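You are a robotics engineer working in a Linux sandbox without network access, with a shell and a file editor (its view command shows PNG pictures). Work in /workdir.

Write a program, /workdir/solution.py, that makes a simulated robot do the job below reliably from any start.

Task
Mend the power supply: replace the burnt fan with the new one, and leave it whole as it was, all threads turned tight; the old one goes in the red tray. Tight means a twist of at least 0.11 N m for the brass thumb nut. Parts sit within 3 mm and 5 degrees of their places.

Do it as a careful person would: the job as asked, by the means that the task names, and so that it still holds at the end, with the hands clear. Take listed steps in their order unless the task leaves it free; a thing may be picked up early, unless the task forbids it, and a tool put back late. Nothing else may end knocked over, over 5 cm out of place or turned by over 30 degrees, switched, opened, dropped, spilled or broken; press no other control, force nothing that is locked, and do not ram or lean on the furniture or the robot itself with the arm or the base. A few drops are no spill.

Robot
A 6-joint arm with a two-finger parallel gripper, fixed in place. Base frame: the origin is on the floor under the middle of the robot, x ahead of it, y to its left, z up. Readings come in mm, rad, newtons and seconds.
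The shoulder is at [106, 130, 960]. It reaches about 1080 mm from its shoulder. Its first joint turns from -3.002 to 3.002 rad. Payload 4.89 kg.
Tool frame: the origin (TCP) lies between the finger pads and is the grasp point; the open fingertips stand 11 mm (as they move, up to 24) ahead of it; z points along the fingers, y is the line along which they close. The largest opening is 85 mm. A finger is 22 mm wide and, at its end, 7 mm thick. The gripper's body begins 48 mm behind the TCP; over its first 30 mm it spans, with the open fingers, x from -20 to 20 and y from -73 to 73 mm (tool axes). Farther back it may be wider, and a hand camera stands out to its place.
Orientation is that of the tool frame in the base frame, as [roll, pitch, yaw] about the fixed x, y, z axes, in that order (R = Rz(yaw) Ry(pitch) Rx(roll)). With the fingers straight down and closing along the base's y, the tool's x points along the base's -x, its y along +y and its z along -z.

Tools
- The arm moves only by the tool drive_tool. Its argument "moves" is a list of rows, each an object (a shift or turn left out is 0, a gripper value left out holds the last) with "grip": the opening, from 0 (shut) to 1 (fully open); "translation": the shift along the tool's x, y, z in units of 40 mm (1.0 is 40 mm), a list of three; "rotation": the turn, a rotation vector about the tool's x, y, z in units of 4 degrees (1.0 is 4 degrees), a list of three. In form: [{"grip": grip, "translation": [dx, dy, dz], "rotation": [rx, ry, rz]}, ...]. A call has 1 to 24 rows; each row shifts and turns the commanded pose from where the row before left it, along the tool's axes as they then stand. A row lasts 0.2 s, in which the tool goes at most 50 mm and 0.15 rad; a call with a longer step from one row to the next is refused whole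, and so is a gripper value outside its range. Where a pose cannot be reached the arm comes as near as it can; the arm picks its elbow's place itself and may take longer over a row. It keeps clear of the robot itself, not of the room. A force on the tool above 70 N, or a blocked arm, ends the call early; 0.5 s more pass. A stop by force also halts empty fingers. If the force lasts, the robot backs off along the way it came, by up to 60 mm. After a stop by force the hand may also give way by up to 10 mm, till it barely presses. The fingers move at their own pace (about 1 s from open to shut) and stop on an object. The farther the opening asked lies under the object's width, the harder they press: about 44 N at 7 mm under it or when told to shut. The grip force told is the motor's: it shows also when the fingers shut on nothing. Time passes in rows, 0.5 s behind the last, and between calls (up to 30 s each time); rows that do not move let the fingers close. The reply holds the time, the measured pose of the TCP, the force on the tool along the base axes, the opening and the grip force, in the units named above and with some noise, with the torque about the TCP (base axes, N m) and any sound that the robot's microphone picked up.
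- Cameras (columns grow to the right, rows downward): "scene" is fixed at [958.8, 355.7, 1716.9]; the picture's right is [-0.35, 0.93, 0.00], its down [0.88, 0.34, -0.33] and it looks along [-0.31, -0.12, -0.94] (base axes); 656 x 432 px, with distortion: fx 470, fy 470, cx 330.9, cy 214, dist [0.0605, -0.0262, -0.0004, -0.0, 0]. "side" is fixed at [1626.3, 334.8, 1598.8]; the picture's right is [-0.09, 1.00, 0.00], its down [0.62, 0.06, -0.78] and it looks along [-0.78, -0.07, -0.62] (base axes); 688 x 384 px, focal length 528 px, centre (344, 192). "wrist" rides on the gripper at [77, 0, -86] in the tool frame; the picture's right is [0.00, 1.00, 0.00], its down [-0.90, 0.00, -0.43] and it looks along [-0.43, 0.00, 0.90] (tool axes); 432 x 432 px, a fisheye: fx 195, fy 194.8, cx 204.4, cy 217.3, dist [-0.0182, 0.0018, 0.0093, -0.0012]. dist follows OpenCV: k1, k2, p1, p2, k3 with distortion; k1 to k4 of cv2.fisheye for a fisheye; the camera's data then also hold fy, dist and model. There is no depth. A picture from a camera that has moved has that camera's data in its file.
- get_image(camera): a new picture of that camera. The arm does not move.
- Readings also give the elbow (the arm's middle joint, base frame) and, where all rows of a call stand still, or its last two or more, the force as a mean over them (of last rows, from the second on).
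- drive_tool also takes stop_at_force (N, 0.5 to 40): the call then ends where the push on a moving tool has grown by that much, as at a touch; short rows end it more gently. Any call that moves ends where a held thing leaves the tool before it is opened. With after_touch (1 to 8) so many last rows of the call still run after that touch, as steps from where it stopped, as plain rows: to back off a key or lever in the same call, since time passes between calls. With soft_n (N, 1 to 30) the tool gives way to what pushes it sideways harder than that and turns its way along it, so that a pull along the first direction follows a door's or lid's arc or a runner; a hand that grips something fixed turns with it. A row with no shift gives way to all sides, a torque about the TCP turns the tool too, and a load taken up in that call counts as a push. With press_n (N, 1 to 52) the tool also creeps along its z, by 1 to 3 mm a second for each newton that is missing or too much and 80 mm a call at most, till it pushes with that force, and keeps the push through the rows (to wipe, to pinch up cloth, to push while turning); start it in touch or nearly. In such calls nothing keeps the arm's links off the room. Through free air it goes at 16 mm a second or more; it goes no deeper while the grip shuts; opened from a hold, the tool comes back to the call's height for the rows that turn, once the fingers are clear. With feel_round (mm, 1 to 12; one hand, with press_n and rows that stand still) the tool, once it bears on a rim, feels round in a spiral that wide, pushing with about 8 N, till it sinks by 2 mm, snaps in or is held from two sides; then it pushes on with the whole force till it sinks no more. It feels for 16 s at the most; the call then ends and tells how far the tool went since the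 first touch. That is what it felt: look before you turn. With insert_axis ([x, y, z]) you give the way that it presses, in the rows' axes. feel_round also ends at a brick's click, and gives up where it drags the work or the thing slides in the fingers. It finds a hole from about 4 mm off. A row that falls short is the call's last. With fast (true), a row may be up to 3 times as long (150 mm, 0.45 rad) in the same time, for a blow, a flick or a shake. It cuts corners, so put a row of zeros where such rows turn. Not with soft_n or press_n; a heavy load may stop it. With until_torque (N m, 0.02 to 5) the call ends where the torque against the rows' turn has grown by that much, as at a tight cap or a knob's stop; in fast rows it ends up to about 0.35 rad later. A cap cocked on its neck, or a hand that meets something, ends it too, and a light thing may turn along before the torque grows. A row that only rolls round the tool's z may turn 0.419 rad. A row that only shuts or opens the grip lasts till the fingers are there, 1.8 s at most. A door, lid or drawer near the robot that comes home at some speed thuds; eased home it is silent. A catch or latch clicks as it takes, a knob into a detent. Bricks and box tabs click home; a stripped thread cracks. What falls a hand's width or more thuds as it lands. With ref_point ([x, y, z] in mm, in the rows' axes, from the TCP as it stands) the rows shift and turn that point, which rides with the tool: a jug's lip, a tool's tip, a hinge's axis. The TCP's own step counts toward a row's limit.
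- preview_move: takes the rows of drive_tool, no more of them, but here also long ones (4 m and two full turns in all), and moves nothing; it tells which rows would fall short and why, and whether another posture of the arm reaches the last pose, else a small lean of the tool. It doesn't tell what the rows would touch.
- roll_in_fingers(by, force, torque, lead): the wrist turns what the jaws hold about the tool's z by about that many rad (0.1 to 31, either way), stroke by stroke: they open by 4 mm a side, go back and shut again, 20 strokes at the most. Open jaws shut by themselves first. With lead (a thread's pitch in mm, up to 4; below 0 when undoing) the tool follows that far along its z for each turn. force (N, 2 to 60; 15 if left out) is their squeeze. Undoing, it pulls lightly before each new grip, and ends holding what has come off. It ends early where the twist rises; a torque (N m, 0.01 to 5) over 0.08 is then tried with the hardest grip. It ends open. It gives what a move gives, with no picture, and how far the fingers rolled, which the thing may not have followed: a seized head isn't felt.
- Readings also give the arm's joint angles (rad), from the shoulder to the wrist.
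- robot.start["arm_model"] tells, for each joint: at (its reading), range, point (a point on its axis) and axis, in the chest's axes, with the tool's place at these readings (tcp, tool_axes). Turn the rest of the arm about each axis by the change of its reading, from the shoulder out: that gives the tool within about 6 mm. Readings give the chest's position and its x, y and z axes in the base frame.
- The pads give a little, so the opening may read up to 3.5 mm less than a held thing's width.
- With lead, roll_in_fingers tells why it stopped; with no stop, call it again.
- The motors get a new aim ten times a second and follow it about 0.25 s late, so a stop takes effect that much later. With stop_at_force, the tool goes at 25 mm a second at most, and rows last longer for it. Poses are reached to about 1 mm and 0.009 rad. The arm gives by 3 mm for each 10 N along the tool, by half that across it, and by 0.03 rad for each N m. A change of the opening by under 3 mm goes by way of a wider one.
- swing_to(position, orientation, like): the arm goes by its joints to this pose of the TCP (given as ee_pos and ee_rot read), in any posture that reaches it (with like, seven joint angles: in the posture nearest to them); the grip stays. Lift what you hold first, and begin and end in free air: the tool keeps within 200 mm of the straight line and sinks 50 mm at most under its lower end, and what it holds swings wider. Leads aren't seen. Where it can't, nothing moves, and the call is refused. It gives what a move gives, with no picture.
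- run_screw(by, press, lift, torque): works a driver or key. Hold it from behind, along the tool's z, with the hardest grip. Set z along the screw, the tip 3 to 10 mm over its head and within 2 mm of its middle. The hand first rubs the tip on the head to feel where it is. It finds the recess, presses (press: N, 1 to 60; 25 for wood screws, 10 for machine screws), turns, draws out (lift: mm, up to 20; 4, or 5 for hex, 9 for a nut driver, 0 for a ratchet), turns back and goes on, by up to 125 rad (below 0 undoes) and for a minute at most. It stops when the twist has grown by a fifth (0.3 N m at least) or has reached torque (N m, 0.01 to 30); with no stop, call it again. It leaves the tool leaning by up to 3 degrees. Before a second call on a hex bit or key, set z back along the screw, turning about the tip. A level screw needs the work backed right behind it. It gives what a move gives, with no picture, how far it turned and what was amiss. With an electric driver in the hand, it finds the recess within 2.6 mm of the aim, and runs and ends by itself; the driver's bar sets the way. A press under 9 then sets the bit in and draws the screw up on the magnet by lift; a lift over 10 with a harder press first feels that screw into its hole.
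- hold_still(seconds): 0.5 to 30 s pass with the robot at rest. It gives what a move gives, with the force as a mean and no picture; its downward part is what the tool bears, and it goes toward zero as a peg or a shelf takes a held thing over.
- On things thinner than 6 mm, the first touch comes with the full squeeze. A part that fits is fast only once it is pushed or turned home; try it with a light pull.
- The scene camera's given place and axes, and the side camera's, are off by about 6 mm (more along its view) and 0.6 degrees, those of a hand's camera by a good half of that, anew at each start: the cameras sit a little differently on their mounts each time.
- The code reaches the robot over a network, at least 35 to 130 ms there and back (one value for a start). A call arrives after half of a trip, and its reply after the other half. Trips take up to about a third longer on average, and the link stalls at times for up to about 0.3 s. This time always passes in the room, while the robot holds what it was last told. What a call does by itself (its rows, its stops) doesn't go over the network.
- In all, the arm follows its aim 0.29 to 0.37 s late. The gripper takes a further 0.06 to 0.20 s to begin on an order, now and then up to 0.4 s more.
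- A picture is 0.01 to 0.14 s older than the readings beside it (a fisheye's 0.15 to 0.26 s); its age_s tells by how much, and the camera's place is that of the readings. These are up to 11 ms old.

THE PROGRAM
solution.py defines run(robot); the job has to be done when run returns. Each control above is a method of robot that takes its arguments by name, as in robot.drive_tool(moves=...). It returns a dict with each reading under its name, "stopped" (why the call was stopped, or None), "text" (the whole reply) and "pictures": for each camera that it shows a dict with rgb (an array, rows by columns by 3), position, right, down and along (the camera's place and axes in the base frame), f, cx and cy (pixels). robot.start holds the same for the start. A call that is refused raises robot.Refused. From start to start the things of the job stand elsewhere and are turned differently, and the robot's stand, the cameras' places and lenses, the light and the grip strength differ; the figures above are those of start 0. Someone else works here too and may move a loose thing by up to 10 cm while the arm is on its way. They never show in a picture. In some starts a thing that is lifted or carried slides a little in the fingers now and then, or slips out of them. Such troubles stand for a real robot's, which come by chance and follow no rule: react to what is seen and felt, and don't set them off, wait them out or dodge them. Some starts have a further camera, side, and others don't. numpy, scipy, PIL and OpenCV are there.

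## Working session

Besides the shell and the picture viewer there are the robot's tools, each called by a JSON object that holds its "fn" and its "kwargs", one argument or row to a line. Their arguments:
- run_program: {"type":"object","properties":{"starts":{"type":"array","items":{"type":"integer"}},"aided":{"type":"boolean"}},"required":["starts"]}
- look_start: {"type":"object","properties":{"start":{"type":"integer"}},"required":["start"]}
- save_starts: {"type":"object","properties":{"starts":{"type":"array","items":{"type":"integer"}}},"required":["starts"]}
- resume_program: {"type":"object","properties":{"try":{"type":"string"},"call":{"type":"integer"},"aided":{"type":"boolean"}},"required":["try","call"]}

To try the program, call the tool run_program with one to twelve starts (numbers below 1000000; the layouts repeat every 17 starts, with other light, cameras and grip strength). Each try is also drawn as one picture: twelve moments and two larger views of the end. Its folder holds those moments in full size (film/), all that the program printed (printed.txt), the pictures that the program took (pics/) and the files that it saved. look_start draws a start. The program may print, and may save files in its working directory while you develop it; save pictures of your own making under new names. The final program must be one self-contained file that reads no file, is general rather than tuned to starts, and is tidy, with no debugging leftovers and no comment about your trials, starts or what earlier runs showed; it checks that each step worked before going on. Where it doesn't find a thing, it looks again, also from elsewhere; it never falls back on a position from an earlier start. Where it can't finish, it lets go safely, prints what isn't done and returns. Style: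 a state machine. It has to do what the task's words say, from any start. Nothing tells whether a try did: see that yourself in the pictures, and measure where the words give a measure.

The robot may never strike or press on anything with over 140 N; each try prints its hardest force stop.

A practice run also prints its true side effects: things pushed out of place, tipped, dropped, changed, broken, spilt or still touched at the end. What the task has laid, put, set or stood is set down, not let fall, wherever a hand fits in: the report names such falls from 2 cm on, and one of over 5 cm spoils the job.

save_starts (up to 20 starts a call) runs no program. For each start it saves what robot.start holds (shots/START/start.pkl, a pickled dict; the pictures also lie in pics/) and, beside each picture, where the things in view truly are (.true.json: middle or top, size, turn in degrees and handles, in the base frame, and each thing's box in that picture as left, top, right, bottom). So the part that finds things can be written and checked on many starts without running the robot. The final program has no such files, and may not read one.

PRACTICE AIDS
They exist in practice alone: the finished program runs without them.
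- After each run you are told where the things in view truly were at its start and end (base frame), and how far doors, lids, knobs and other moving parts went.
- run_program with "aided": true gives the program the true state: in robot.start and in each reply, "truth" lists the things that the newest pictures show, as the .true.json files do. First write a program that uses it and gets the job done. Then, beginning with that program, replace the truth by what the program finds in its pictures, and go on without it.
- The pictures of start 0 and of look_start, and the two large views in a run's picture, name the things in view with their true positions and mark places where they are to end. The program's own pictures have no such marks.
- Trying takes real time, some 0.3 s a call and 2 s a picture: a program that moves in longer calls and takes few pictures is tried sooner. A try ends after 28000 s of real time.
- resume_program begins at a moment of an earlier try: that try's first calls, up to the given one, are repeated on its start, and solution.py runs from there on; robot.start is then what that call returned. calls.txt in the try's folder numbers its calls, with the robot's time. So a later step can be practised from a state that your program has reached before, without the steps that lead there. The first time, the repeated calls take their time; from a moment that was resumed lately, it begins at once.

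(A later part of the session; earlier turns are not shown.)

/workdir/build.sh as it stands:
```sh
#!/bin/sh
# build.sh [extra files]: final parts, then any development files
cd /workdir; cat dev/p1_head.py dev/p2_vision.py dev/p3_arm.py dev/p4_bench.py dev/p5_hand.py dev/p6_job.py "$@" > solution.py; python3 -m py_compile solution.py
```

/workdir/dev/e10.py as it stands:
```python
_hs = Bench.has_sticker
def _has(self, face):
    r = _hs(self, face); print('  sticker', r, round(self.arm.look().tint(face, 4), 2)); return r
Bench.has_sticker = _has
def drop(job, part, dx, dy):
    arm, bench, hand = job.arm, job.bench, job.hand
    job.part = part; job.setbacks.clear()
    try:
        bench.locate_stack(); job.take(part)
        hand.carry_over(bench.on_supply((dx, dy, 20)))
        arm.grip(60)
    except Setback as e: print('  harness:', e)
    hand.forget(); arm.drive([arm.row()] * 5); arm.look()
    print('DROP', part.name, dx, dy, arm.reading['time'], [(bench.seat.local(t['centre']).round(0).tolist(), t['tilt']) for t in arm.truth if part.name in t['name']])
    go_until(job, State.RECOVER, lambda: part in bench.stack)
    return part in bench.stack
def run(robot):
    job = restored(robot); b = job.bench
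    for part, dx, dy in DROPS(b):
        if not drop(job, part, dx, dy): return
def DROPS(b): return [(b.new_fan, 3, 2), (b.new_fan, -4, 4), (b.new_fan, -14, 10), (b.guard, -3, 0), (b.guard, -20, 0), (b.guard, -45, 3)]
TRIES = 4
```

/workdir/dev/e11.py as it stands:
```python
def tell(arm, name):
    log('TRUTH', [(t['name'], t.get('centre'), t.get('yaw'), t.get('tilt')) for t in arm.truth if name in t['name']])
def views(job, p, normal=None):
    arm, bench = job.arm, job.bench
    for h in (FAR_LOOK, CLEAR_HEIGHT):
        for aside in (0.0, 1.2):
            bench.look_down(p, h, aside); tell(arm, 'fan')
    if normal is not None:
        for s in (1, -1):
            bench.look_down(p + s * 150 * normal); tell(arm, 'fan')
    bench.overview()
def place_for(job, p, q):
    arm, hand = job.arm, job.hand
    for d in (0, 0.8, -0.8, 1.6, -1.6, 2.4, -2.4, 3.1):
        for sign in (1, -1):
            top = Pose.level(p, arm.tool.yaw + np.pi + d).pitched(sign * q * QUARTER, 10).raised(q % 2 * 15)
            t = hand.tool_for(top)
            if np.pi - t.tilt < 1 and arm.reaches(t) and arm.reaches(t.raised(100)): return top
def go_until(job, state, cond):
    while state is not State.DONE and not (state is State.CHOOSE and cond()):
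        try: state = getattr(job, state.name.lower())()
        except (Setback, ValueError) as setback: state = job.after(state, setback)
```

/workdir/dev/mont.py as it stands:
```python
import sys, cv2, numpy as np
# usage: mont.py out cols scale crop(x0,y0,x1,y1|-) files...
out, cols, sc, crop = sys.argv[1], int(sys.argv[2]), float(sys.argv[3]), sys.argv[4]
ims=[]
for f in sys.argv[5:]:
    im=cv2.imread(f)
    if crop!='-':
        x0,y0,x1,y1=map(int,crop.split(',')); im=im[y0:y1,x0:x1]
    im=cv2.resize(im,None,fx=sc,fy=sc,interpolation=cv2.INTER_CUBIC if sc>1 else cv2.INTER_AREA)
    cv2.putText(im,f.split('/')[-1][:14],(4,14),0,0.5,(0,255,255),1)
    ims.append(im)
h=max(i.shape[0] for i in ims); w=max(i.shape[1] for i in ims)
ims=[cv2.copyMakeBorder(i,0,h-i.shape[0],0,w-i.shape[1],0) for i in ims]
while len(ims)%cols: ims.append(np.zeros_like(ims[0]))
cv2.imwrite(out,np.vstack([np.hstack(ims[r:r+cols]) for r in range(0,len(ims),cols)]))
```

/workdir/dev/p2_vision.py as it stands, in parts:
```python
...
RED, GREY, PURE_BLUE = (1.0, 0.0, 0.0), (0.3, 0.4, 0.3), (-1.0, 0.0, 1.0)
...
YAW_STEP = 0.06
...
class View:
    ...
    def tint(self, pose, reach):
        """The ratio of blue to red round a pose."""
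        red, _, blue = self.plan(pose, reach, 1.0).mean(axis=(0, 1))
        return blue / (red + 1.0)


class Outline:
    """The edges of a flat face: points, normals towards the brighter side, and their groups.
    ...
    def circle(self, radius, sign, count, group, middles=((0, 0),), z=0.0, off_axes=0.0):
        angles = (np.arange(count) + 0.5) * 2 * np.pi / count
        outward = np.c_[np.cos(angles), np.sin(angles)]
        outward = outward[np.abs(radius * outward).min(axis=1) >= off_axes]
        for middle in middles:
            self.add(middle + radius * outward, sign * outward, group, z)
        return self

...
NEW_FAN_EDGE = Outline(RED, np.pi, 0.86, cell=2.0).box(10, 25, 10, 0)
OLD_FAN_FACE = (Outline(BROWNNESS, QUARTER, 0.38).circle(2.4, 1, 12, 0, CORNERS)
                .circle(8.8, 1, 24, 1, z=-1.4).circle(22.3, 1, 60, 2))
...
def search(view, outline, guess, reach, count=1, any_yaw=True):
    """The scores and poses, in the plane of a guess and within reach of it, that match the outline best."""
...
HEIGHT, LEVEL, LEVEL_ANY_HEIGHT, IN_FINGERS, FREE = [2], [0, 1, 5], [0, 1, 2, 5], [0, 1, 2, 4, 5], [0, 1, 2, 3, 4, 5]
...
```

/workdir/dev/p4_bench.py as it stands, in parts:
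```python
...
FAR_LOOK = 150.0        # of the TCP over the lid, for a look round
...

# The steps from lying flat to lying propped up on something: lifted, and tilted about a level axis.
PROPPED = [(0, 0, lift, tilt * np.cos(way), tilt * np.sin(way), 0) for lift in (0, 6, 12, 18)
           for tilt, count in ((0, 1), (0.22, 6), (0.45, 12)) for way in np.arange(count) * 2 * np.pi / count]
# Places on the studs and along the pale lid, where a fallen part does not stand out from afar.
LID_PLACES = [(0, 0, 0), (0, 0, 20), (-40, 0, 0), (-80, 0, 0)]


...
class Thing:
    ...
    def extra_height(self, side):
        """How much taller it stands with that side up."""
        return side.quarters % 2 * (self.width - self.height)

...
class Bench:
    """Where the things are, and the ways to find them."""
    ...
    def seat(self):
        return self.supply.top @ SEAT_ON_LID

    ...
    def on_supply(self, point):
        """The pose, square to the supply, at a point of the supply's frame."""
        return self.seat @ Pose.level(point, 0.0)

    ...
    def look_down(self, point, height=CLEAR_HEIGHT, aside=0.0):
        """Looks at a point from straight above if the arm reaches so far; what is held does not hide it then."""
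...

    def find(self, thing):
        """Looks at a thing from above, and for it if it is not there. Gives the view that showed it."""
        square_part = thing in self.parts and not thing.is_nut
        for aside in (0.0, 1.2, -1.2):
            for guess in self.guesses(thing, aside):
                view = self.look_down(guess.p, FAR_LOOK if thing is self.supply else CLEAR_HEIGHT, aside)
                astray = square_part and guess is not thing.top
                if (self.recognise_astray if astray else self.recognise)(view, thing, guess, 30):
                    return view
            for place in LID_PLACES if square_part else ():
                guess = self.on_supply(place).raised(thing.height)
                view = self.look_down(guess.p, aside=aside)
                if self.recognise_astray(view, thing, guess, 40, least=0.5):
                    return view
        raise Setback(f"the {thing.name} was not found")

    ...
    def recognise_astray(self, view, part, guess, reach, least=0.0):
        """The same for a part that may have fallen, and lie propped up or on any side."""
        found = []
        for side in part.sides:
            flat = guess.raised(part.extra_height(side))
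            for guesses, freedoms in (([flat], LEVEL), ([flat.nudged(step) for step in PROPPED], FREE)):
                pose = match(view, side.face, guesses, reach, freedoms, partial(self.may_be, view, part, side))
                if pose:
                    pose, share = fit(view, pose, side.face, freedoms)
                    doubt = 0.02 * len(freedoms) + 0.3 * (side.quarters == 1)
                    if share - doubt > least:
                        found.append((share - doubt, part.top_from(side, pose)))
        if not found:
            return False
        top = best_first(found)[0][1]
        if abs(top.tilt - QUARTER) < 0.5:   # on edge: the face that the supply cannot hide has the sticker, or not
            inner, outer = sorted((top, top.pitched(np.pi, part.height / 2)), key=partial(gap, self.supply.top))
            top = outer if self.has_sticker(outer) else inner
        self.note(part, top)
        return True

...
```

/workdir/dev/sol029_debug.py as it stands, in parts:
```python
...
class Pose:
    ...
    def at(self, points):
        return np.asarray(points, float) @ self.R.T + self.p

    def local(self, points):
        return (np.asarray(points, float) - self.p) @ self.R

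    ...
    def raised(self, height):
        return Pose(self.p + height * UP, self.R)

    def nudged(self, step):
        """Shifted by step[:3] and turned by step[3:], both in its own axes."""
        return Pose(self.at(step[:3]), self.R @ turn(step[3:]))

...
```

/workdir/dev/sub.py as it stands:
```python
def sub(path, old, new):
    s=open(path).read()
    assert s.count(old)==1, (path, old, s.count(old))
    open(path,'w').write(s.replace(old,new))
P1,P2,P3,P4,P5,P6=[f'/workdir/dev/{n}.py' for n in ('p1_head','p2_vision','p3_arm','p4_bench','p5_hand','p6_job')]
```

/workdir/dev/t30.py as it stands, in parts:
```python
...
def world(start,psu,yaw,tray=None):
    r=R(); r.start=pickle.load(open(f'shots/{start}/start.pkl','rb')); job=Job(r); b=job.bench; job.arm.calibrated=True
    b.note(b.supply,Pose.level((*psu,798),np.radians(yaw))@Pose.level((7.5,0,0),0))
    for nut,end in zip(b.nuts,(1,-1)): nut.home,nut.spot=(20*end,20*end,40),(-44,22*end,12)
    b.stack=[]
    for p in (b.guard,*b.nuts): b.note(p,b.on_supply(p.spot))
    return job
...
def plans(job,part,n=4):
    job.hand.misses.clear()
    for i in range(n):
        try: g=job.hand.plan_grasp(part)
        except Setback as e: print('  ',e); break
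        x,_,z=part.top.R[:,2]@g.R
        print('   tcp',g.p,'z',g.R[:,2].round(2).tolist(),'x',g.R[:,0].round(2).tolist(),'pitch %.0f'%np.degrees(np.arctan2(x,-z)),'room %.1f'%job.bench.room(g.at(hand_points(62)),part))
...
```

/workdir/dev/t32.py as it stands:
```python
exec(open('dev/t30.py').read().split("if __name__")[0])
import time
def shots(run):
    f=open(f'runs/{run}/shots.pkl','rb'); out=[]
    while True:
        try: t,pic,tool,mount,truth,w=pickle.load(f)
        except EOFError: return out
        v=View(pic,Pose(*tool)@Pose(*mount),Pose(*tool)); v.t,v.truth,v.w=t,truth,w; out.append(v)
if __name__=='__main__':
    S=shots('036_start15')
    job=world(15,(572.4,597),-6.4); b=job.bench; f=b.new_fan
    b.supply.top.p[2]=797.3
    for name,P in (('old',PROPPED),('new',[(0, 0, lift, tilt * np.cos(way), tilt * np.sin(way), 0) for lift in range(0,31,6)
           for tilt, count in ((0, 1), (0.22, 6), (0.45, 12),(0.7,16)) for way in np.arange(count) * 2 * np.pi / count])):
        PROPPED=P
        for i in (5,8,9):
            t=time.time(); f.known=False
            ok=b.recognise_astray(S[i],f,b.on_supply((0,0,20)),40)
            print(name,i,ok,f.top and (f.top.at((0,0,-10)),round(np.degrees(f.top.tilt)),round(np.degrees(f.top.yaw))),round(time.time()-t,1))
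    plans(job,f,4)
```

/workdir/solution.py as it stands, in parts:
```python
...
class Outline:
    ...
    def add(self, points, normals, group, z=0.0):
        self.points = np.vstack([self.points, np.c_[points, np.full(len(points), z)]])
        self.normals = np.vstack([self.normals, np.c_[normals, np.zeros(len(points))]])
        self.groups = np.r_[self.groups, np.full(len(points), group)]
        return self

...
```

```bash
cd /workdir && grep -E 'match NEW|fit NEW|shot' runs/038_start15/log.txt | sed "s/\[('power.*//" | cut -c1-170 | sed -n 10,75p; ls runs/038_start15/pics/*wrist.png | sed -n 7,22p | tr '\n' ' '
```

```text
    match NEW_FAN_FACE 12 [(0.89, [618.0, 594.0, 870.0]), (0.89, [619.0, 594.0, 869.0])] OK tint 2.72
  # shot 4 
  # shot 5 
  # shot 6 
  # shot 7 
    match NEW_FAN_FACE 40 [(0.4, [603.0, 602.0, 817.0]), (0.38, [639.0, 586.0, 817.0])] NONE tint 0.92
    match NEW_FAN_FACE 40 [(0.45, [602.0, 596.0, 818.0]), (0.44, [585.0, 613.0, 832.0])] NONE tint 0.92
    match NEW_FAN_EDGE 40 [(0.68, [596.0, 573.0, 847.0]), (0.63, [637.0, 602.0, 847.0])] NONE tint 0.99
    match NEW_FAN_EDGE 40 [(0.77, [594.0, 596.0, 874.0]), (0.77, [593.0, 598.0, 869.0])] NONE tint 0.95
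    match NEW_FAN_BACK 40 [(0.38, [575.0, 597.0, 817.0]), (0.34, [634.0, 601.0, 817.0])] NONE tint 0.93
    match NEW_FAN_BACK 40 [(0.42, [576.0, 599.0, 817.0]), (0.4, [641.0, 603.0, 829.0])] NONE tint 0.92
  # shot 8 
    match NEW_FAN_FACE 40 [(0.39, [603.0, 595.0, 837.0]), (0.34, [649.0, 592.0, 837.0])] NONE tint 0.92
    match NEW_FAN_FACE 40 [(0.45, [609.0, 602.0, 845.0]), (0.44, [592.0, 611.0, 834.0])] NONE tint 0.93
    match NEW_FAN_EDGE 40 [(0.77, [593.0, 597.0, 867.0]), (0.56, [650.0, 587.0, 867.0])] NONE tint 0.98
    match NEW_FAN_EDGE 40 [(0.82, [599.0, 599.0, 881.0]), (0.8, [599.0, 599.0, 878.0])] NONE tint 0.96
    match NEW_FAN_BACK 40 [(0.34, [638.0, 602.0, 837.0]), (0.33, [640.0, 563.0, 837.0])] NONE tint 0.96
    match NEW_FAN_BACK 40 [(0.42, [650.0, 577.0, 841.0]), (0.41, [651.0, 577.0, 843.0])] NONE tint 0.92
  # shot 9 
    fit NEW_FAN_FACE [0, 1, 5] [550.9  601.37 817.3 ] -6.3 tilt 0.0 share 0.3 tool [98.65  2.05 60.99]
    match NEW_FAN_FACE 40 [(0.42, [551.0, 601.0, 817.0]), (0.38, [599.0, 602.0, 817.0])] NONE tint 1.36
    fit NEW_FAN_FACE [0, 1, 2, 3, 4, 5] [551.66 599.59 825.87] -5.1 tilt 16.0 share 0.44 tool [97.72  0.37 52.42]
    match NEW_FAN_FACE 40 [(0.47, [552.0, 600.0, 823.0]), (0.47, [558.0, 605.0, 824.0])] OK tint 1.35
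    fit NEW_FAN_FACE [0, 1, 2, 3, 4, 5] [552.06 599.99 829.22] -6.2 tilt 17.8 share 0.41 tool [97.38  0.82 49.07]
    match NEW_FAN_EDGE 40 [(0.7, [551.0, 572.0, 847.0]), (0.68, [584.0, 574.0, 847.0])] NONE tint 0.99
    match NEW_FAN_EDGE 40 [(0.78, [574.0, 586.0, 855.0]), (0.78, [573.0, 587.0, 860.0])] NONE tint 0.47
    match NEW_FAN_BACK 40 [(0.36, [536.0, 602.0, 817.0]), (0.35, [594.0, 592.0, 817.0])] NONE tint 1.45
    match NEW_FAN_BACK 40 [(0.47, [590.0, 596.0, 810.0]), (0.45, [546.0, 593.0, 816.0])] NONE tint 0.93
  # shot 10 
    match NEW_FAN_FACE 40 [(0.4, [531.0, 603.0, 817.0]), (0.34, [556.0, 624.0, 817.0])] NONE tint 1.52
    fit NEW_FAN_FACE [0, 1, 2, 3, 4, 5] [528.82 599.89 833.58] -0.4 tilt 30.1 share 0.46 tool [82.09 -1.54 43.02]
    match NEW_FAN_FACE 40 [(0.53, [528.0, 600.0, 829.0]), (0.5, [528.0, 600.0, 835.0])] OK tint 1.45
    fit NEW_FAN_FACE [0, 1, 2, 3, 4, 5] [528.23 600.36 837.89] -0.5 tilt 31.4 share 0.46 tool [82.71 -1.15 38.7 ]
    match NEW_FAN_EDGE 40 [(0.73, [536.0, 576.0, 847.0]), (0.63, [537.0, 622.0, 847.0])] NONE tint 0.93
    fit NEW_FAN_EDGE [0, 1, 2, 3, 4, 5] [535.15 573.37 833.82] -98.1 tilt 16.3 share 0.68 tool [ 72.92 -27.22  42.91]
    match NEW_FAN_EDGE 40 [(0.87, [533.0, 574.0, 836.0]), (0.86, [535.0, 573.0, 833.0])] OK tint 0.93
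    fit NEW_FAN_EDGE [0, 1, 2, 3, 4, 5] [535.09 573.28 833.82] -98.2 tilt 16.2 share 0.7 tool [ 72.98 -27.31  42.91]
    match NEW_FAN_BACK 40 [(0.51, [531.0, 602.0, 817.0]), (0.36, [534.0, 569.0, 817.0])] NONE tint 1.48
    match NEW_FAN_BACK 40 [(0.52, [530.0, 602.0, 816.0]), (0.51, [531.0, 602.0, 817.0])] NONE tint 1.50
  # shot 11 
  # shot 12 
  # shot 13 
    match NEW_FAN_FACE 40 [(0.4, [600.0, 574.0, 817.0]), (0.38, [648.0, 600.0, 817.0])] NONE tint 0.93
    match NEW_FAN_FACE 40 [(0.45, [611.0, 581.0, 830.0]), (0.44, [601.0, 578.0, 823.0])] NONE tint 0.92
    match NEW_FAN_EDGE 40 [(0.68, [585.0, 586.0, 847.0]), (0.61, [611.0, 569.0, 847.0])] NONE tint 0.75
    match NEW_FAN_EDGE 40 [(0.8, [595.0, 595.0, 875.0]), (0.79, [594.0, 592.0, 873.0])] NONE tint 0.93
    match NEW_FAN_BACK 40 [(0.38, [575.0, 597.0, 817.0]), (0.33, [648.0, 600.0, 817.0])] NONE tint 0.90
    match NEW_FAN_BACK 40 [(0.45, [576.0, 598.0, 817.0]), (0.41, [626.0, 560.0, 851.0])] NONE tint 0.90
  # shot 14 
    match NEW_FAN_FACE 40 [(0.39, [602.0, 593.0, 837.0]), (0.33, [650.0, 590.0, 837.0])] NONE tint 0.92
    match NEW_FAN_FACE 40 [(0.48, [593.0, 584.0, 847.0]), (0.44, [606.0, 597.0, 848.0])] NONE tint 0.93
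    match NEW_FAN_EDGE 40 [(0.75, [590.0, 594.0, 867.0]), (0.65, [622.0, 608.0, 867.0])] NONE tint 0.92
    match NEW_FAN_EDGE 40 [(0.84, [597.0, 598.0, 876.0]), (0.83, [595.0, 593.0, 875.0])] NONE tint 0.93
    match NEW_FAN_BACK 40 [(0.35, [586.0, 596.0, 837.0]), (0.32, [632.0, 601.0, 837.0])] NONE tint 0.94
    match NEW_FAN_BACK 40 [(0.42, [578.0, 600.0, 837.0]), (0.41, [626.0, 560.0, 853.0])] NONE tint 0.89
  # shot 15 
    fit NEW_FAN_FACE [0, 1, 5] [550.18 600.95 817.3 ] -6.6 tilt 0.0 share 0.44 tool [60.86 18.81 60.71]
    match NEW_FAN_FACE 40 [(0.44, [551.0, 600.0, 817.0]), (0.39, [598.0, 601.0, 817.0])] OK tint 1.31
    fit NEW_FAN_FACE [0, 1, 5] [550.16 600.97 817.3 ] -6.6 tilt 0.0 share 0.42 tool [60.83 18.82 60.71]
    fit NEW_FAN_FACE [0, 1, 2, 3, 4, 5] [550.99 599.36 820.68] -4.3 tilt 2.8 share 0.51 tool [62.64 18.84 57.33]
    match NEW_FAN_FACE 40 [(0.51, [597.0, 596.0, 807.0]), (0.5, [551.0, 599.0, 823.0])] OK tint 0.92
    fit NEW_FAN_FACE [0, 1, 2, 3, 4, 5] [550.95 599.29 820.94] -4.2 tilt 2.8 share 0.51 tool [62.69 18.9  57.06]
    match NEW_FAN_EDGE 40 [(0.68, [573.0, 584.0, 847.0]), (0.66, [545.0, 571.0, 847.0])] NONE tint 0.47
    match NEW_FAN_EDGE 40 [(0.8, [548.0, 573.0, 846.0]), (0.77, [545.0, 571.0, 841.0])] NONE tint 0.93
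    match NEW_FAN_BACK 40 [(0.37, [535.0, 601.0, 817.0]), (0.36, [570.0, 598.0, 817.0])] NONE tint 1.45
    match NEW_FAN_BACK 40 [(0.45, [546.0, 592.0, 820.0]), (0.43, [547.0, 610.0, 821.0])] NONE tint 1.11
runs/038_start15/pics/190_wrist.png runs/038_start15/pics/194_wrist.png runs/038_start15/pics/197_wrist.png runs/038_start15/pics/205_wrist.png runs/038_start15/pics/209_wrist.png runs/038_start15/pics/212_wrist.png runs/038_start15/pics/215_wrist.png runs/038_start15/pics/219_wrist.png runs/038_start15/pics/226_wrist.png runs/038_start15/pics/230_wrist.png runs/038_start15/pics/234_wrist.png runs/038_start15/pics/237_wrist.png runs/038_start15/pics/240_wrist.png runs/038_start15/pics/244_wrist.png runs/038_start15/pics/249_wrist.png runs/038_start15/pics/253_wrist.png 
```

```bash
cd /workdir; python3 dev/mont.py v/a.png 3 1.0 - runs/038_start15/pics/{190,205,209,212,240,244}_wrist.png
```

```text
(no output)
```

View /workdir/v/a.png

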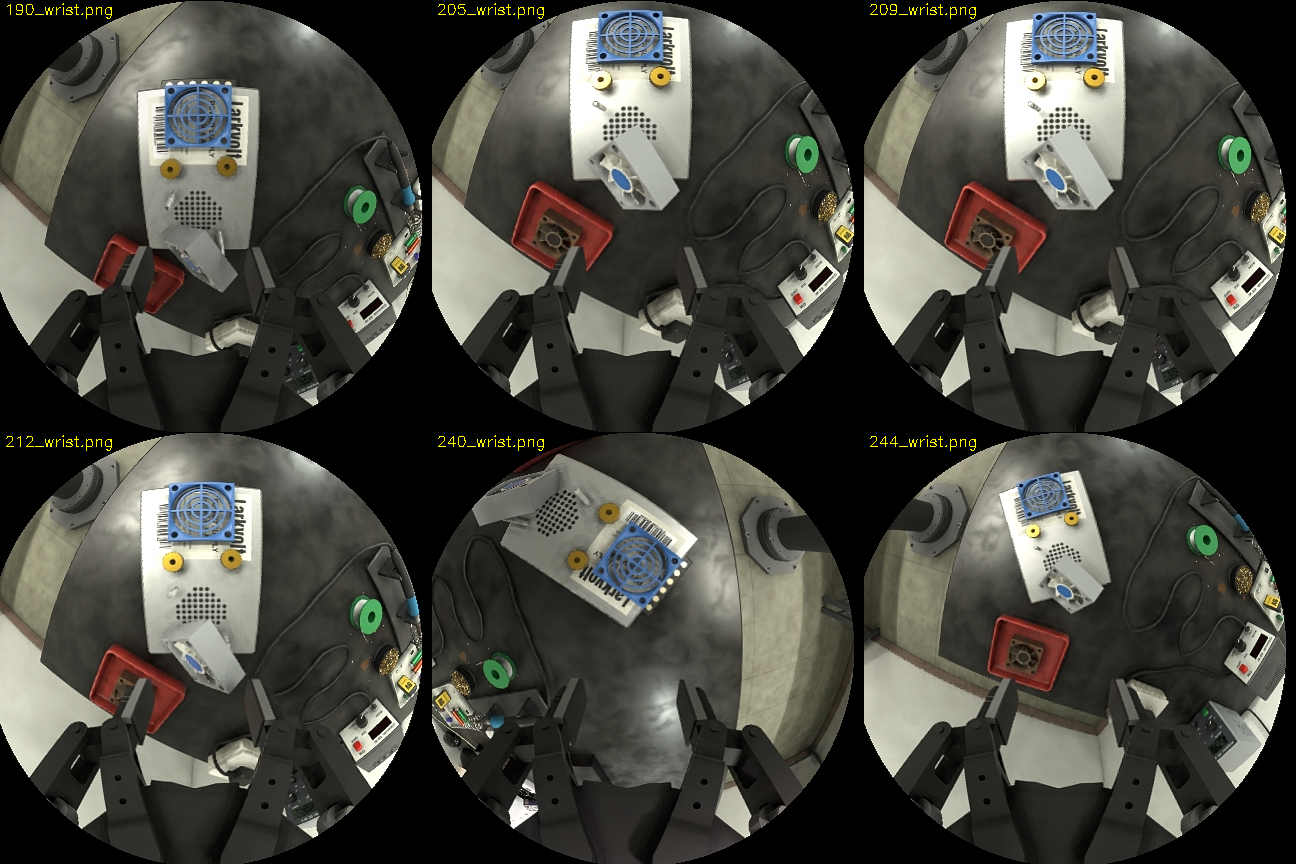

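```bash
cd /workdir && cat > dev/t35.py <<'EOF'
exec(open('dev/t32.py').read().rsplit('if __name'+'__==',1)[0])
Bench.has_sticker=lambda s,f: True
_bf=best_first; LAST=[None]
def best_first(found):
    r=_bf(found); LAST[0]=[round(float(a),2) for a,_ in r[:3]]; return r
S=shots('038_start15')
job=world(15,(572.4,597),-6.4); b=job.bench; f=b.new_fan
b.supply.top.p[2]=797.3
PROPPED=[(0, 0, lift, tilt * np.cos(way), tilt * np.sin(way), 0) for tilt, count, least in ((0,1,0),(0.22,6,0),(0.45,12,0),(0.7,16,12),(0.95,24,12)) for lift in range(least,19,6)
            for way in np.arange(count) * 2 * np.pi / count]
f.sides=f.sides[:1]
for i in (7,13):
  for pl,r in (((0,0,20),40),((0,0,40),40),((25,-5,20),15)):
    t=time.time(); f.known=False
    ok=b.recognise_astray(S[i],f,b.on_supply(pl),r)
    print(i,pl,ok,ok and (f.top.at((0,0,-10)),b.seat.local(f.top.p),round(np.degrees(f.top.tilt)),round(np.degrees(f.top.yaw)),LAST[0]),round(time.time()-t,1))
plans(job,f,4)
STICKER=Outline(PURE_BLUE, YAW_STEP, 0.6, cell=2.0).circle(7, -1, 24, 0)
for run,ids in (('038_start15',(5,6,7,11,12,13)),('036_start15',(5,6,10))):
  S=shots(run)
  for i in ids:
    print(i,[(round(float(s),2),b.seat.local(p.p).round().tolist(),round(float(S[i].tint(p,4)),2)) for s,p in search(S[i],STICKER,b.on_supply((0,0,30)),120,3)])
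EOF
python3 dev/t35.py
```

```text
7 (0, 0, 20) True (array([646. , 592. , 837.2]), array([26.2, -2.1, 46.3]), 51, -7, [0.26]) 7.0
7 (0, 0, 40) True (array([638.8, 583.1, 831. ]), array([30.2, -1.7, 41.2]), 41, -24, [0.28]) 6.7
7 (25, -5, 20) True (array([642. , 589.9, 824.8]), array([32.3, -6. , 33.6]), 52, 26, [0.5]) 4.2
13 (0, 0, 20) True (array([643.7, 592.1, 840.8]), array([23.7, -2.7, 49.3]), 54, -11, [0.23]) 6.8
13 (0, 0, 40) False False 6.6
13 (25, -5, 20) True (array([641.9, 589.8, 824.1]), array([32.2, -6. , 33. ]), 52, 26, [0.79]) 3.9
   tcp [647.1 579.4 837.3] z [-0.3, 0.61, -0.73] x [-0.32, 0.66, 0.68] pitch -9 room 3.0
   tcp [647.1 579.4 837.3] z [-0.3, 0.61, -0.73] x [-0.32, 0.66, 0.68] pitch -9 room 3.0
   tcp [647.1 579.4 837.3] z [-0.3, 0.61, -0.73] x [-0.32, 0.66, 0.68] pitch -9 room 3.0
   tcp [645.9 581.9 842.9] z [-0.19, 0.38, -0.91] x [-0.4, 0.81, 0.42] pitch -27 room 3.0
5 [(0.82, [34.0, -4.0, 30.0], 1.96), (0.72, [-86.0, 18.0, 30.0], 1.83), (0.71, [-54.0, 18.0, 30.0], 1.81)]
6 [(0.84, [32.0, -4.0, 30.0], 2.08), (0.75, [48.0, -80.0, 30.0], 0.25), (0.74, [-92.0, -16.0, 30.0], 1.81)]
7 [(0.81, [32.0, -6.0, 30.0], 1.92), (0.73, [-54.0, 18.0, 30.0], 1.84), (0.72, [-84.0, 18.0, 30.0], 1.74)]
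11 [(0.85, [32.0, -6.0, 30.0], 2.22), (0.75, [-92.0, 18.0, 30.0], 1.8), (0.74, [-92.0, -18.0, 30.0], 1.79)]
12 [(0.24, [-76.0, 74.0, 30.0], 0.0), (0.22, [-92.0, 76.0, 30.0], 0.0), (0.2, [-56.0, 78.0, 30.0], 0.86)]
13 [(0.81, [32.0, -6.0, 30.0], 1.99), (0.75, [-90.0, 16.0, 30.0], 1.86), (0.73, [-90.0, -16.0, 30.0], 1.74)]
5 [(0.92, [-12.0, 14.0, 30.0], 2.67), (0.73, [-54.0, 18.0, 30.0], 1.8), (0.71, [-84.0, -16.0, 30.0], 1.68)]
6 [(0.92, [-10.0, 12.0, 30.0], 2.87), (0.73, [-98.0, 18.0, 30.0], 1.72), (0.72, [-96.0, -16.0, 30.0], 1.72)]
10 [(0.93, [-12.0, 12.0, 30.0], 2.67), (0.73, [-94.0, 18.0, 30.0], 1.8), (0.73, [-58.0, -16.0, 30.0], 1.64)]
```

```bash
cd /workdir && python3 - <<'EOF'
exec(open('dev/sub.py').read())
sub(P4,'''# The steps from lying flat to lying propped up on something: lifted, and tilted about a level axis.
PROPPED = [(0, 0, lift, tilt * np.cos(way), tilt * np.sin(way), 0) for lift in (0, 6, 12, 18)
           for tilt, count in ((0, 1), (0.22, 6), (0.45, 12)) for way in np.arange(count) * 2 * np.pi / count]
# Places on the studs and along the pale lid, where a fallen part does not stand out from afar.
LID_PLACES = [(0, 0, 0), (0, 0, 20), (-40, 0, 0), (-80, 0, 0)]
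''','''def propped(lifts, tilts):
    """The steps from lying flat to lying propped up on something: lifted, and tilted about a level axis."""
    return [(0, 0, lift, tilt * np.cos(way), tilt * np.sin(way), 0) for lift, tilt in product(lifts, tilts)
            for way in np.linspace(0, 2 * np.pi, max(1, round(27 * tilt)), endpoint=False)]


SHALLOW, STEEP = propped((0, 6, 12, 18), (0, 0.22, 0.45)), propped((12, 18), (0.7, 0.95))
''')
sub(P4,'''            for place in LID_PLACES if square_part else ():
                guess = self.on_supply(place).raised(thing.height)
                view''','''            for guess in self.lid_guesses(thing, aside) if square_part else ():
                view''')
sub(P4,'''    def find(self, thing):''','''    def lid_guesses(self, part, aside):
        """On the pale lid a fallen part's shape does not stand out: the blue spots there, then the studs."""
        view = self.look_down(self.supply.top.p, FAR_LOOK, aside)
        spots = [pose for _, pose in search(view, BLUE_SPOT, self.supply.top.raised(part.height), 90, 2)]
        return spots + [self.seat.raised(part.height + lift) for lift in (0, 20)]

    def find(self, thing):''')
sub(P4,'''            flat = guess.raised(part.extra_height(side))
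            for guesses, freedoms in (([flat], LEVEL), ([flat.nudged(step) for step in PROPPED], FREE)):''','''            flat, steps = guess.raised(part.extra_height(side)), SHALLOW if side.quarters else SHALLOW + STEEP
            for guesses, freedoms in (([flat], LEVEL), ([flat.nudged(step) for step in steps], FREE)):''')
sub(P2,'''OLD_FAN_FACE = ''','''BLUE_SPOT = Outline(PURE_BLUE, YAW_STEP, 0.0, cell=2.0).circle(7.0, -1, 24, 0)
OLD_FAN_FACE = ''')
EOF
sed -i 's/^TRIES = 4/TRIES = 3/' dev/e10.py
./build.sh dev/dbg2.py dev/res.py dev/e11.py dev/e10.py
```

```text
(no output)
```

{"fn": "resume_program", "kwargs": {
  "try": "033_start15",
  "call": 144,
  "aided": true
}}

```text
start 15: the program ran to its end; ended at 1389 s after 523 calls; force stops 0; side effects: none; picture: runs/039_start15/film.png
truly, at the start (base frame, mm): power supply module middle [572.0, 597.0, 791.0], turned -6.0 degrees; new fan middle [431.0, 795.0, 760.0], turned 61.0 degrees; blue fan guard middle [614.0, 593.0, 822.0], turned -6.0 degrees; brass thumb nut middle [592.0, 575.0, 832.0], turned -6.0 degrees; brass thumb nut middle [636.0, 611.0, 832.0], turned -6.0 degrees; burnt fan middle [614.0, 593.0, 808.0], turned -6.0 degrees; red tray top [722.0, 488.0, 754.0], turned -41.0 degrees
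truly, at the end (base frame, mm): power supply module middle [572.0, 597.0, 791.0], turned -6.0 degrees; new fan middle [614.0, 593.0, 808.0], turned -6.0 degrees; blue fan guard middle [613.0, 593.0, 822.0], turned -96.0 degrees; brass thumb nut middle [570.0, 577.0, 804.0], turned 174.0 degrees; brass thumb nut middle [572.0, 620.0, 804.0], turned -179.0 degrees; burnt fan middle [721.0, 486.0, 764.0], turned 49.0 degrees; red tray top [722.0, 488.0, 754.0], turned -41.0 degrees; red tray middle [722.0, 488.0, 761.0], turned -41.0 degrees; iron cord middle [716.0, 756.0, 755.0]; soldering station plug middle [891.0, 629.0, 792.0], turned -45.0 degrees; soldering station cord middle [863.0, 705.0, 765.0]; solder reel middle [646.0, 819.0, 761.0], turned 45.0 degrees; soldering iron middle [617.0, 893.0, 789.0], turned 45.0 degrees; brass wool tip cleaner middle [720.0, 892.0, 763.0], turned -45.0 degrees; station power switch middle [873.0, 853.0, 809.0], turned to -12.0 degrees (shut -12.0, open 12.0); iron stand middle [625.0, 901.0, 779.0], turned -45.0 degrees
truly, parts that move: station power switch turns from -12 (shut) to 12 (open) degrees: -12 at the start, -12 to -12 on the way, -12 at the end; temperature dial turns from -125 (shut) to 125 (open) degrees: -125 at the start, -125 to -125 on the way, -125 at the end; top grey drawer unit drawer slides from 0 (shut) to 455 (open) mm: 0 at the start, 0 to 0 on the way, 0 at the end
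  harness: the part slipped out of the fingers
DROP new fan 3 2 590.4 [([-205.0, 180.0, -37.0], 0)]
DROP new fan -4 4 708.6 [([-26.0, 26.0, 35.0], 90)]
  sticker True 2.78
FIT: the new fan is held askew
FIT: the new fan is held askew
DROP new fan -14 10 945.5 [([-9.0, 23.0, 11.0], 0)]
DROP fan guard -3 0 1058.4 [([-1.0, 1.0, 33.0], 14)]
DROP fan guard -20 0 1176.8 [([-21.0, 13.0, 25.0], 0)]
  harness: the part slipped out of the fingers
DROP fan guard -45 3 1285.1 [([-0.0, -0.0, 25.0], 0)]
```

```bash
cd /workdir && mkdir -p dev/old40 && cp dev/p[1-6]_*.py dev/old40/ && ./build.sh && awk 'length>120{print FILENAME": "FNR}' solution.py; wc -l solution.py; python3 -m pyflakes solution.py 2>&1 | head; python3 - <<'EOF'
import ast,re
s=open('/workdir/solution.py').read(); t=ast.parse(s)
names=set()
for n in ast.walk(t):
    if isinstance(n,(ast.FunctionDef,ast.ClassDef)): names.add(n.name)
    if isinstance(n,ast.Name) and isinstance(n.ctx,ast.Store): names.add(n.id)
    if isinstance(n,ast.Attribute) and isinstance(n.ctx,ast.Store): names.add(n.attr)
    if isinstance(n,ast.alias): names.add(n.asname or n.name)
print([n for n in names if len(re.findall(r'\b'+n+r'\b',s))<2])
print(re.findall(r'.*(?:open\(|pickle|truth|debug|start \d).*',s))
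EOF
diff <(cat dev/old31/p[1-6]_*.py) solution.py
```

```text
1363 solution.py
python3.13: No module named pyflakes
['park', 'discard', 'survey', 'regrip', 'inspect', 'recover', 'tighten', 'give_up', 'unscrew', 'choose', '__matmul__']
[]
212a213
> BLUE_SPOT = Outline(PURE_BLUE, YAW_STEP, 0.0, cell=2.0).circle(7.0, -1, 24, 0)
542,544c543,549
< # The steps from lying flat to lying propped up on something: lifted, and tilted about a level axis.
< PROPPED = [(0, 0, lift, tilt * np.cos(way), tilt * np.sin(way), 0) for lift in (0, 6, 12, 18)
<            for tilt, count in ((0, 1), (0.22, 6), (0.45, 12)) for way in np.arange(count) * 2 * np.pi / count]
---
> def propped(lifts, tilts):
>     """The steps from lying flat to lying propped up on something: lifted, and tilted about a level axis."""
>     return [(0, 0, lift, tilt * np.cos(way), tilt * np.sin(way), 0) for lift, tilt in product(lifts, tilts)
>             for way in np.linspace(0, 2 * np.pi, max(1, round(27 * tilt)), endpoint=False)]
> 
> 
> SHALLOW, STEEP = propped((0, 6, 12, 18), (0, 0.22, 0.45)), propped((12, 18), (0.7, 0.95))
741a747,752
>     def lid_guesses(self, part, aside):
>         """On the pale lid a fallen part's shape does not stand out: the blue spots there, then the studs."""
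>         view = self.look_down(self.supply.top.p, FAR_LOOK, aside)
>         spots = [pose for _, pose in search(view, BLUE_SPOT, self.supply.top.raised(part.height), 90, 2)]
>         return spots + [self.seat.raised(part.height + lift) for lift in (0, 20)]
> 
743a755
>         square_part = thing in self.parts and not thing.is_nut
747c759
<                 astray = guess is not thing.top and thing in self.parts and not thing.is_nut
---
>                 astray = square_part and guess is not thing.top
749a762,765
>             for guess in self.lid_guesses(thing, aside) if square_part else ():
>                 view = self.look_down(guess.p, aside=aside)
>                 if self.recognise_astray(view, thing, guess, 40, least=0.5):
>                     return view
760c776
<     def recognise_astray(self, view, part, guess, reach):
---
>     def recognise_astray(self, view, part, guess, reach, least=0.0):
764,765c780,781
<             flat = guess.raised(part.extra_height(side))
<             for guesses, freedoms in (([flat], LEVEL), ([flat.nudged(step) for step in PROPPED], FREE)):
---
>             flat, steps = guess.raised(part.extra_height(side)), SHALLOW if side.quarters else SHALLOW + STEEP
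>             for guesses, freedoms in (([flat], LEVEL), ([flat.nudged(step) for step in steps], FREE)):
770c786,787
<                     found.append((share - doubt, part.top_from(side, pose)))
---
>                     if share - doubt > least:
>                         found.append((share - doubt, part.top_from(side, pose)))
774,775c791,793
<         if abs(top.tilt - QUARTER) < 0.5 and self.look_down(top.at(150 * UP)).tint(top, 4) < BLUE[0]:
<             top = top.pitched(np.pi, part.height / 2)   # it stands on edge, with its sticker on the other side
---
>         if abs(top.tilt - QUARTER) < 0.5:   # on edge: the face that the supply cannot hide has the sticker, or not
>             inner, outer = sorted((top, top.pitched(np.pi, part.height / 2)), key=partial(gap, self.supply.top))
>             top = outer if self.has_sticker(outer) else inner
778a797,803
>     def has_sticker(self, face):
>         """Looks at an upright face from its front, with the hand turned to it as far as the wrist allows."""
>         front = face.at(125 * UP)
>         x, y, _ = face.p - front
>         aside = np.clip(wrap(np.arctan2(y, x) - self.arm.bearing(front)), -2.7, 2.7)
>         return self.look_down(front, aside=aside).tint(face, 4) > BLUE[0]
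> 
780c805
<         """Measures the seat by what lies on it. Gives the view, or None if that is not as it should be."""
---
>         """Measures the seat by what lies on it. Tells whether that is as it should be."""
790,791c815,818
<                 return view
<         return None
---
>                 for part in self.stack:
>                     self.note(part, self.on_supply(part.home))
>                 return True
>         return False
796,797d822
<         for part in self.stack:
<             self.note(part, self.on_supply(part.home))
807c832
< PITCHES = [0.0] + [sign * np.radians(angle) for angle in (9, 18, 27, 36, 45, 135, 150, 165, 180) for sign in (1, -1)]
---
> PITCHES = [0.0] + [sign * np.radians(angle) for angle in (9, 18, 27, 36, *range(45, 181, 15)) for sign in (1, -1)]
813c838,840
<     for back, thickness, half_width in ((0, 7, 11), (12, 8, 11), (25, 9, 11), (40, 18, 14), (55, 31, 20)):
---
>     for back in range(0, 71, 5):
>         thickness, half_width = (np.interp(back, (0, 25, 40, 55, 70), sizes)
>                                  for sizes in ((7, 9, 18, 31, 40), (11, 11, 14, 20, 22)))
821c848
<     over_middle = np.sign(np.cos(pitch)) * (part.height / 2 - part.bite + 11 * abs(np.sin(pitch)))
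---
>     over_middle = np.clip(2 * np.cos(pitch), -1, 1) * (part.height / 2 - part.bite + 11 * abs(np.sin(pitch)))
922c949,950
<         A part that is held from behind is stood on its edge or on its back, to be taken anew.
---
>         A part that is held from its side or from behind is stood on its edge or on its back, to be taken anew.
>         On its edge it faces across the arm, which can then lean to both of its faces.
925a954,955
>         if quarters % 2:
>             top = Pose.level(top.p, self.arm.bearing(top.p) + QUARTER).facing(top.yaw, np.pi)
1246c1276,1278
<         bench.locate_stack()
---
>         if not bench.locate_seat():     # the part may have fallen on it
>             self.take(part)
>             bench.locate_stack()
```

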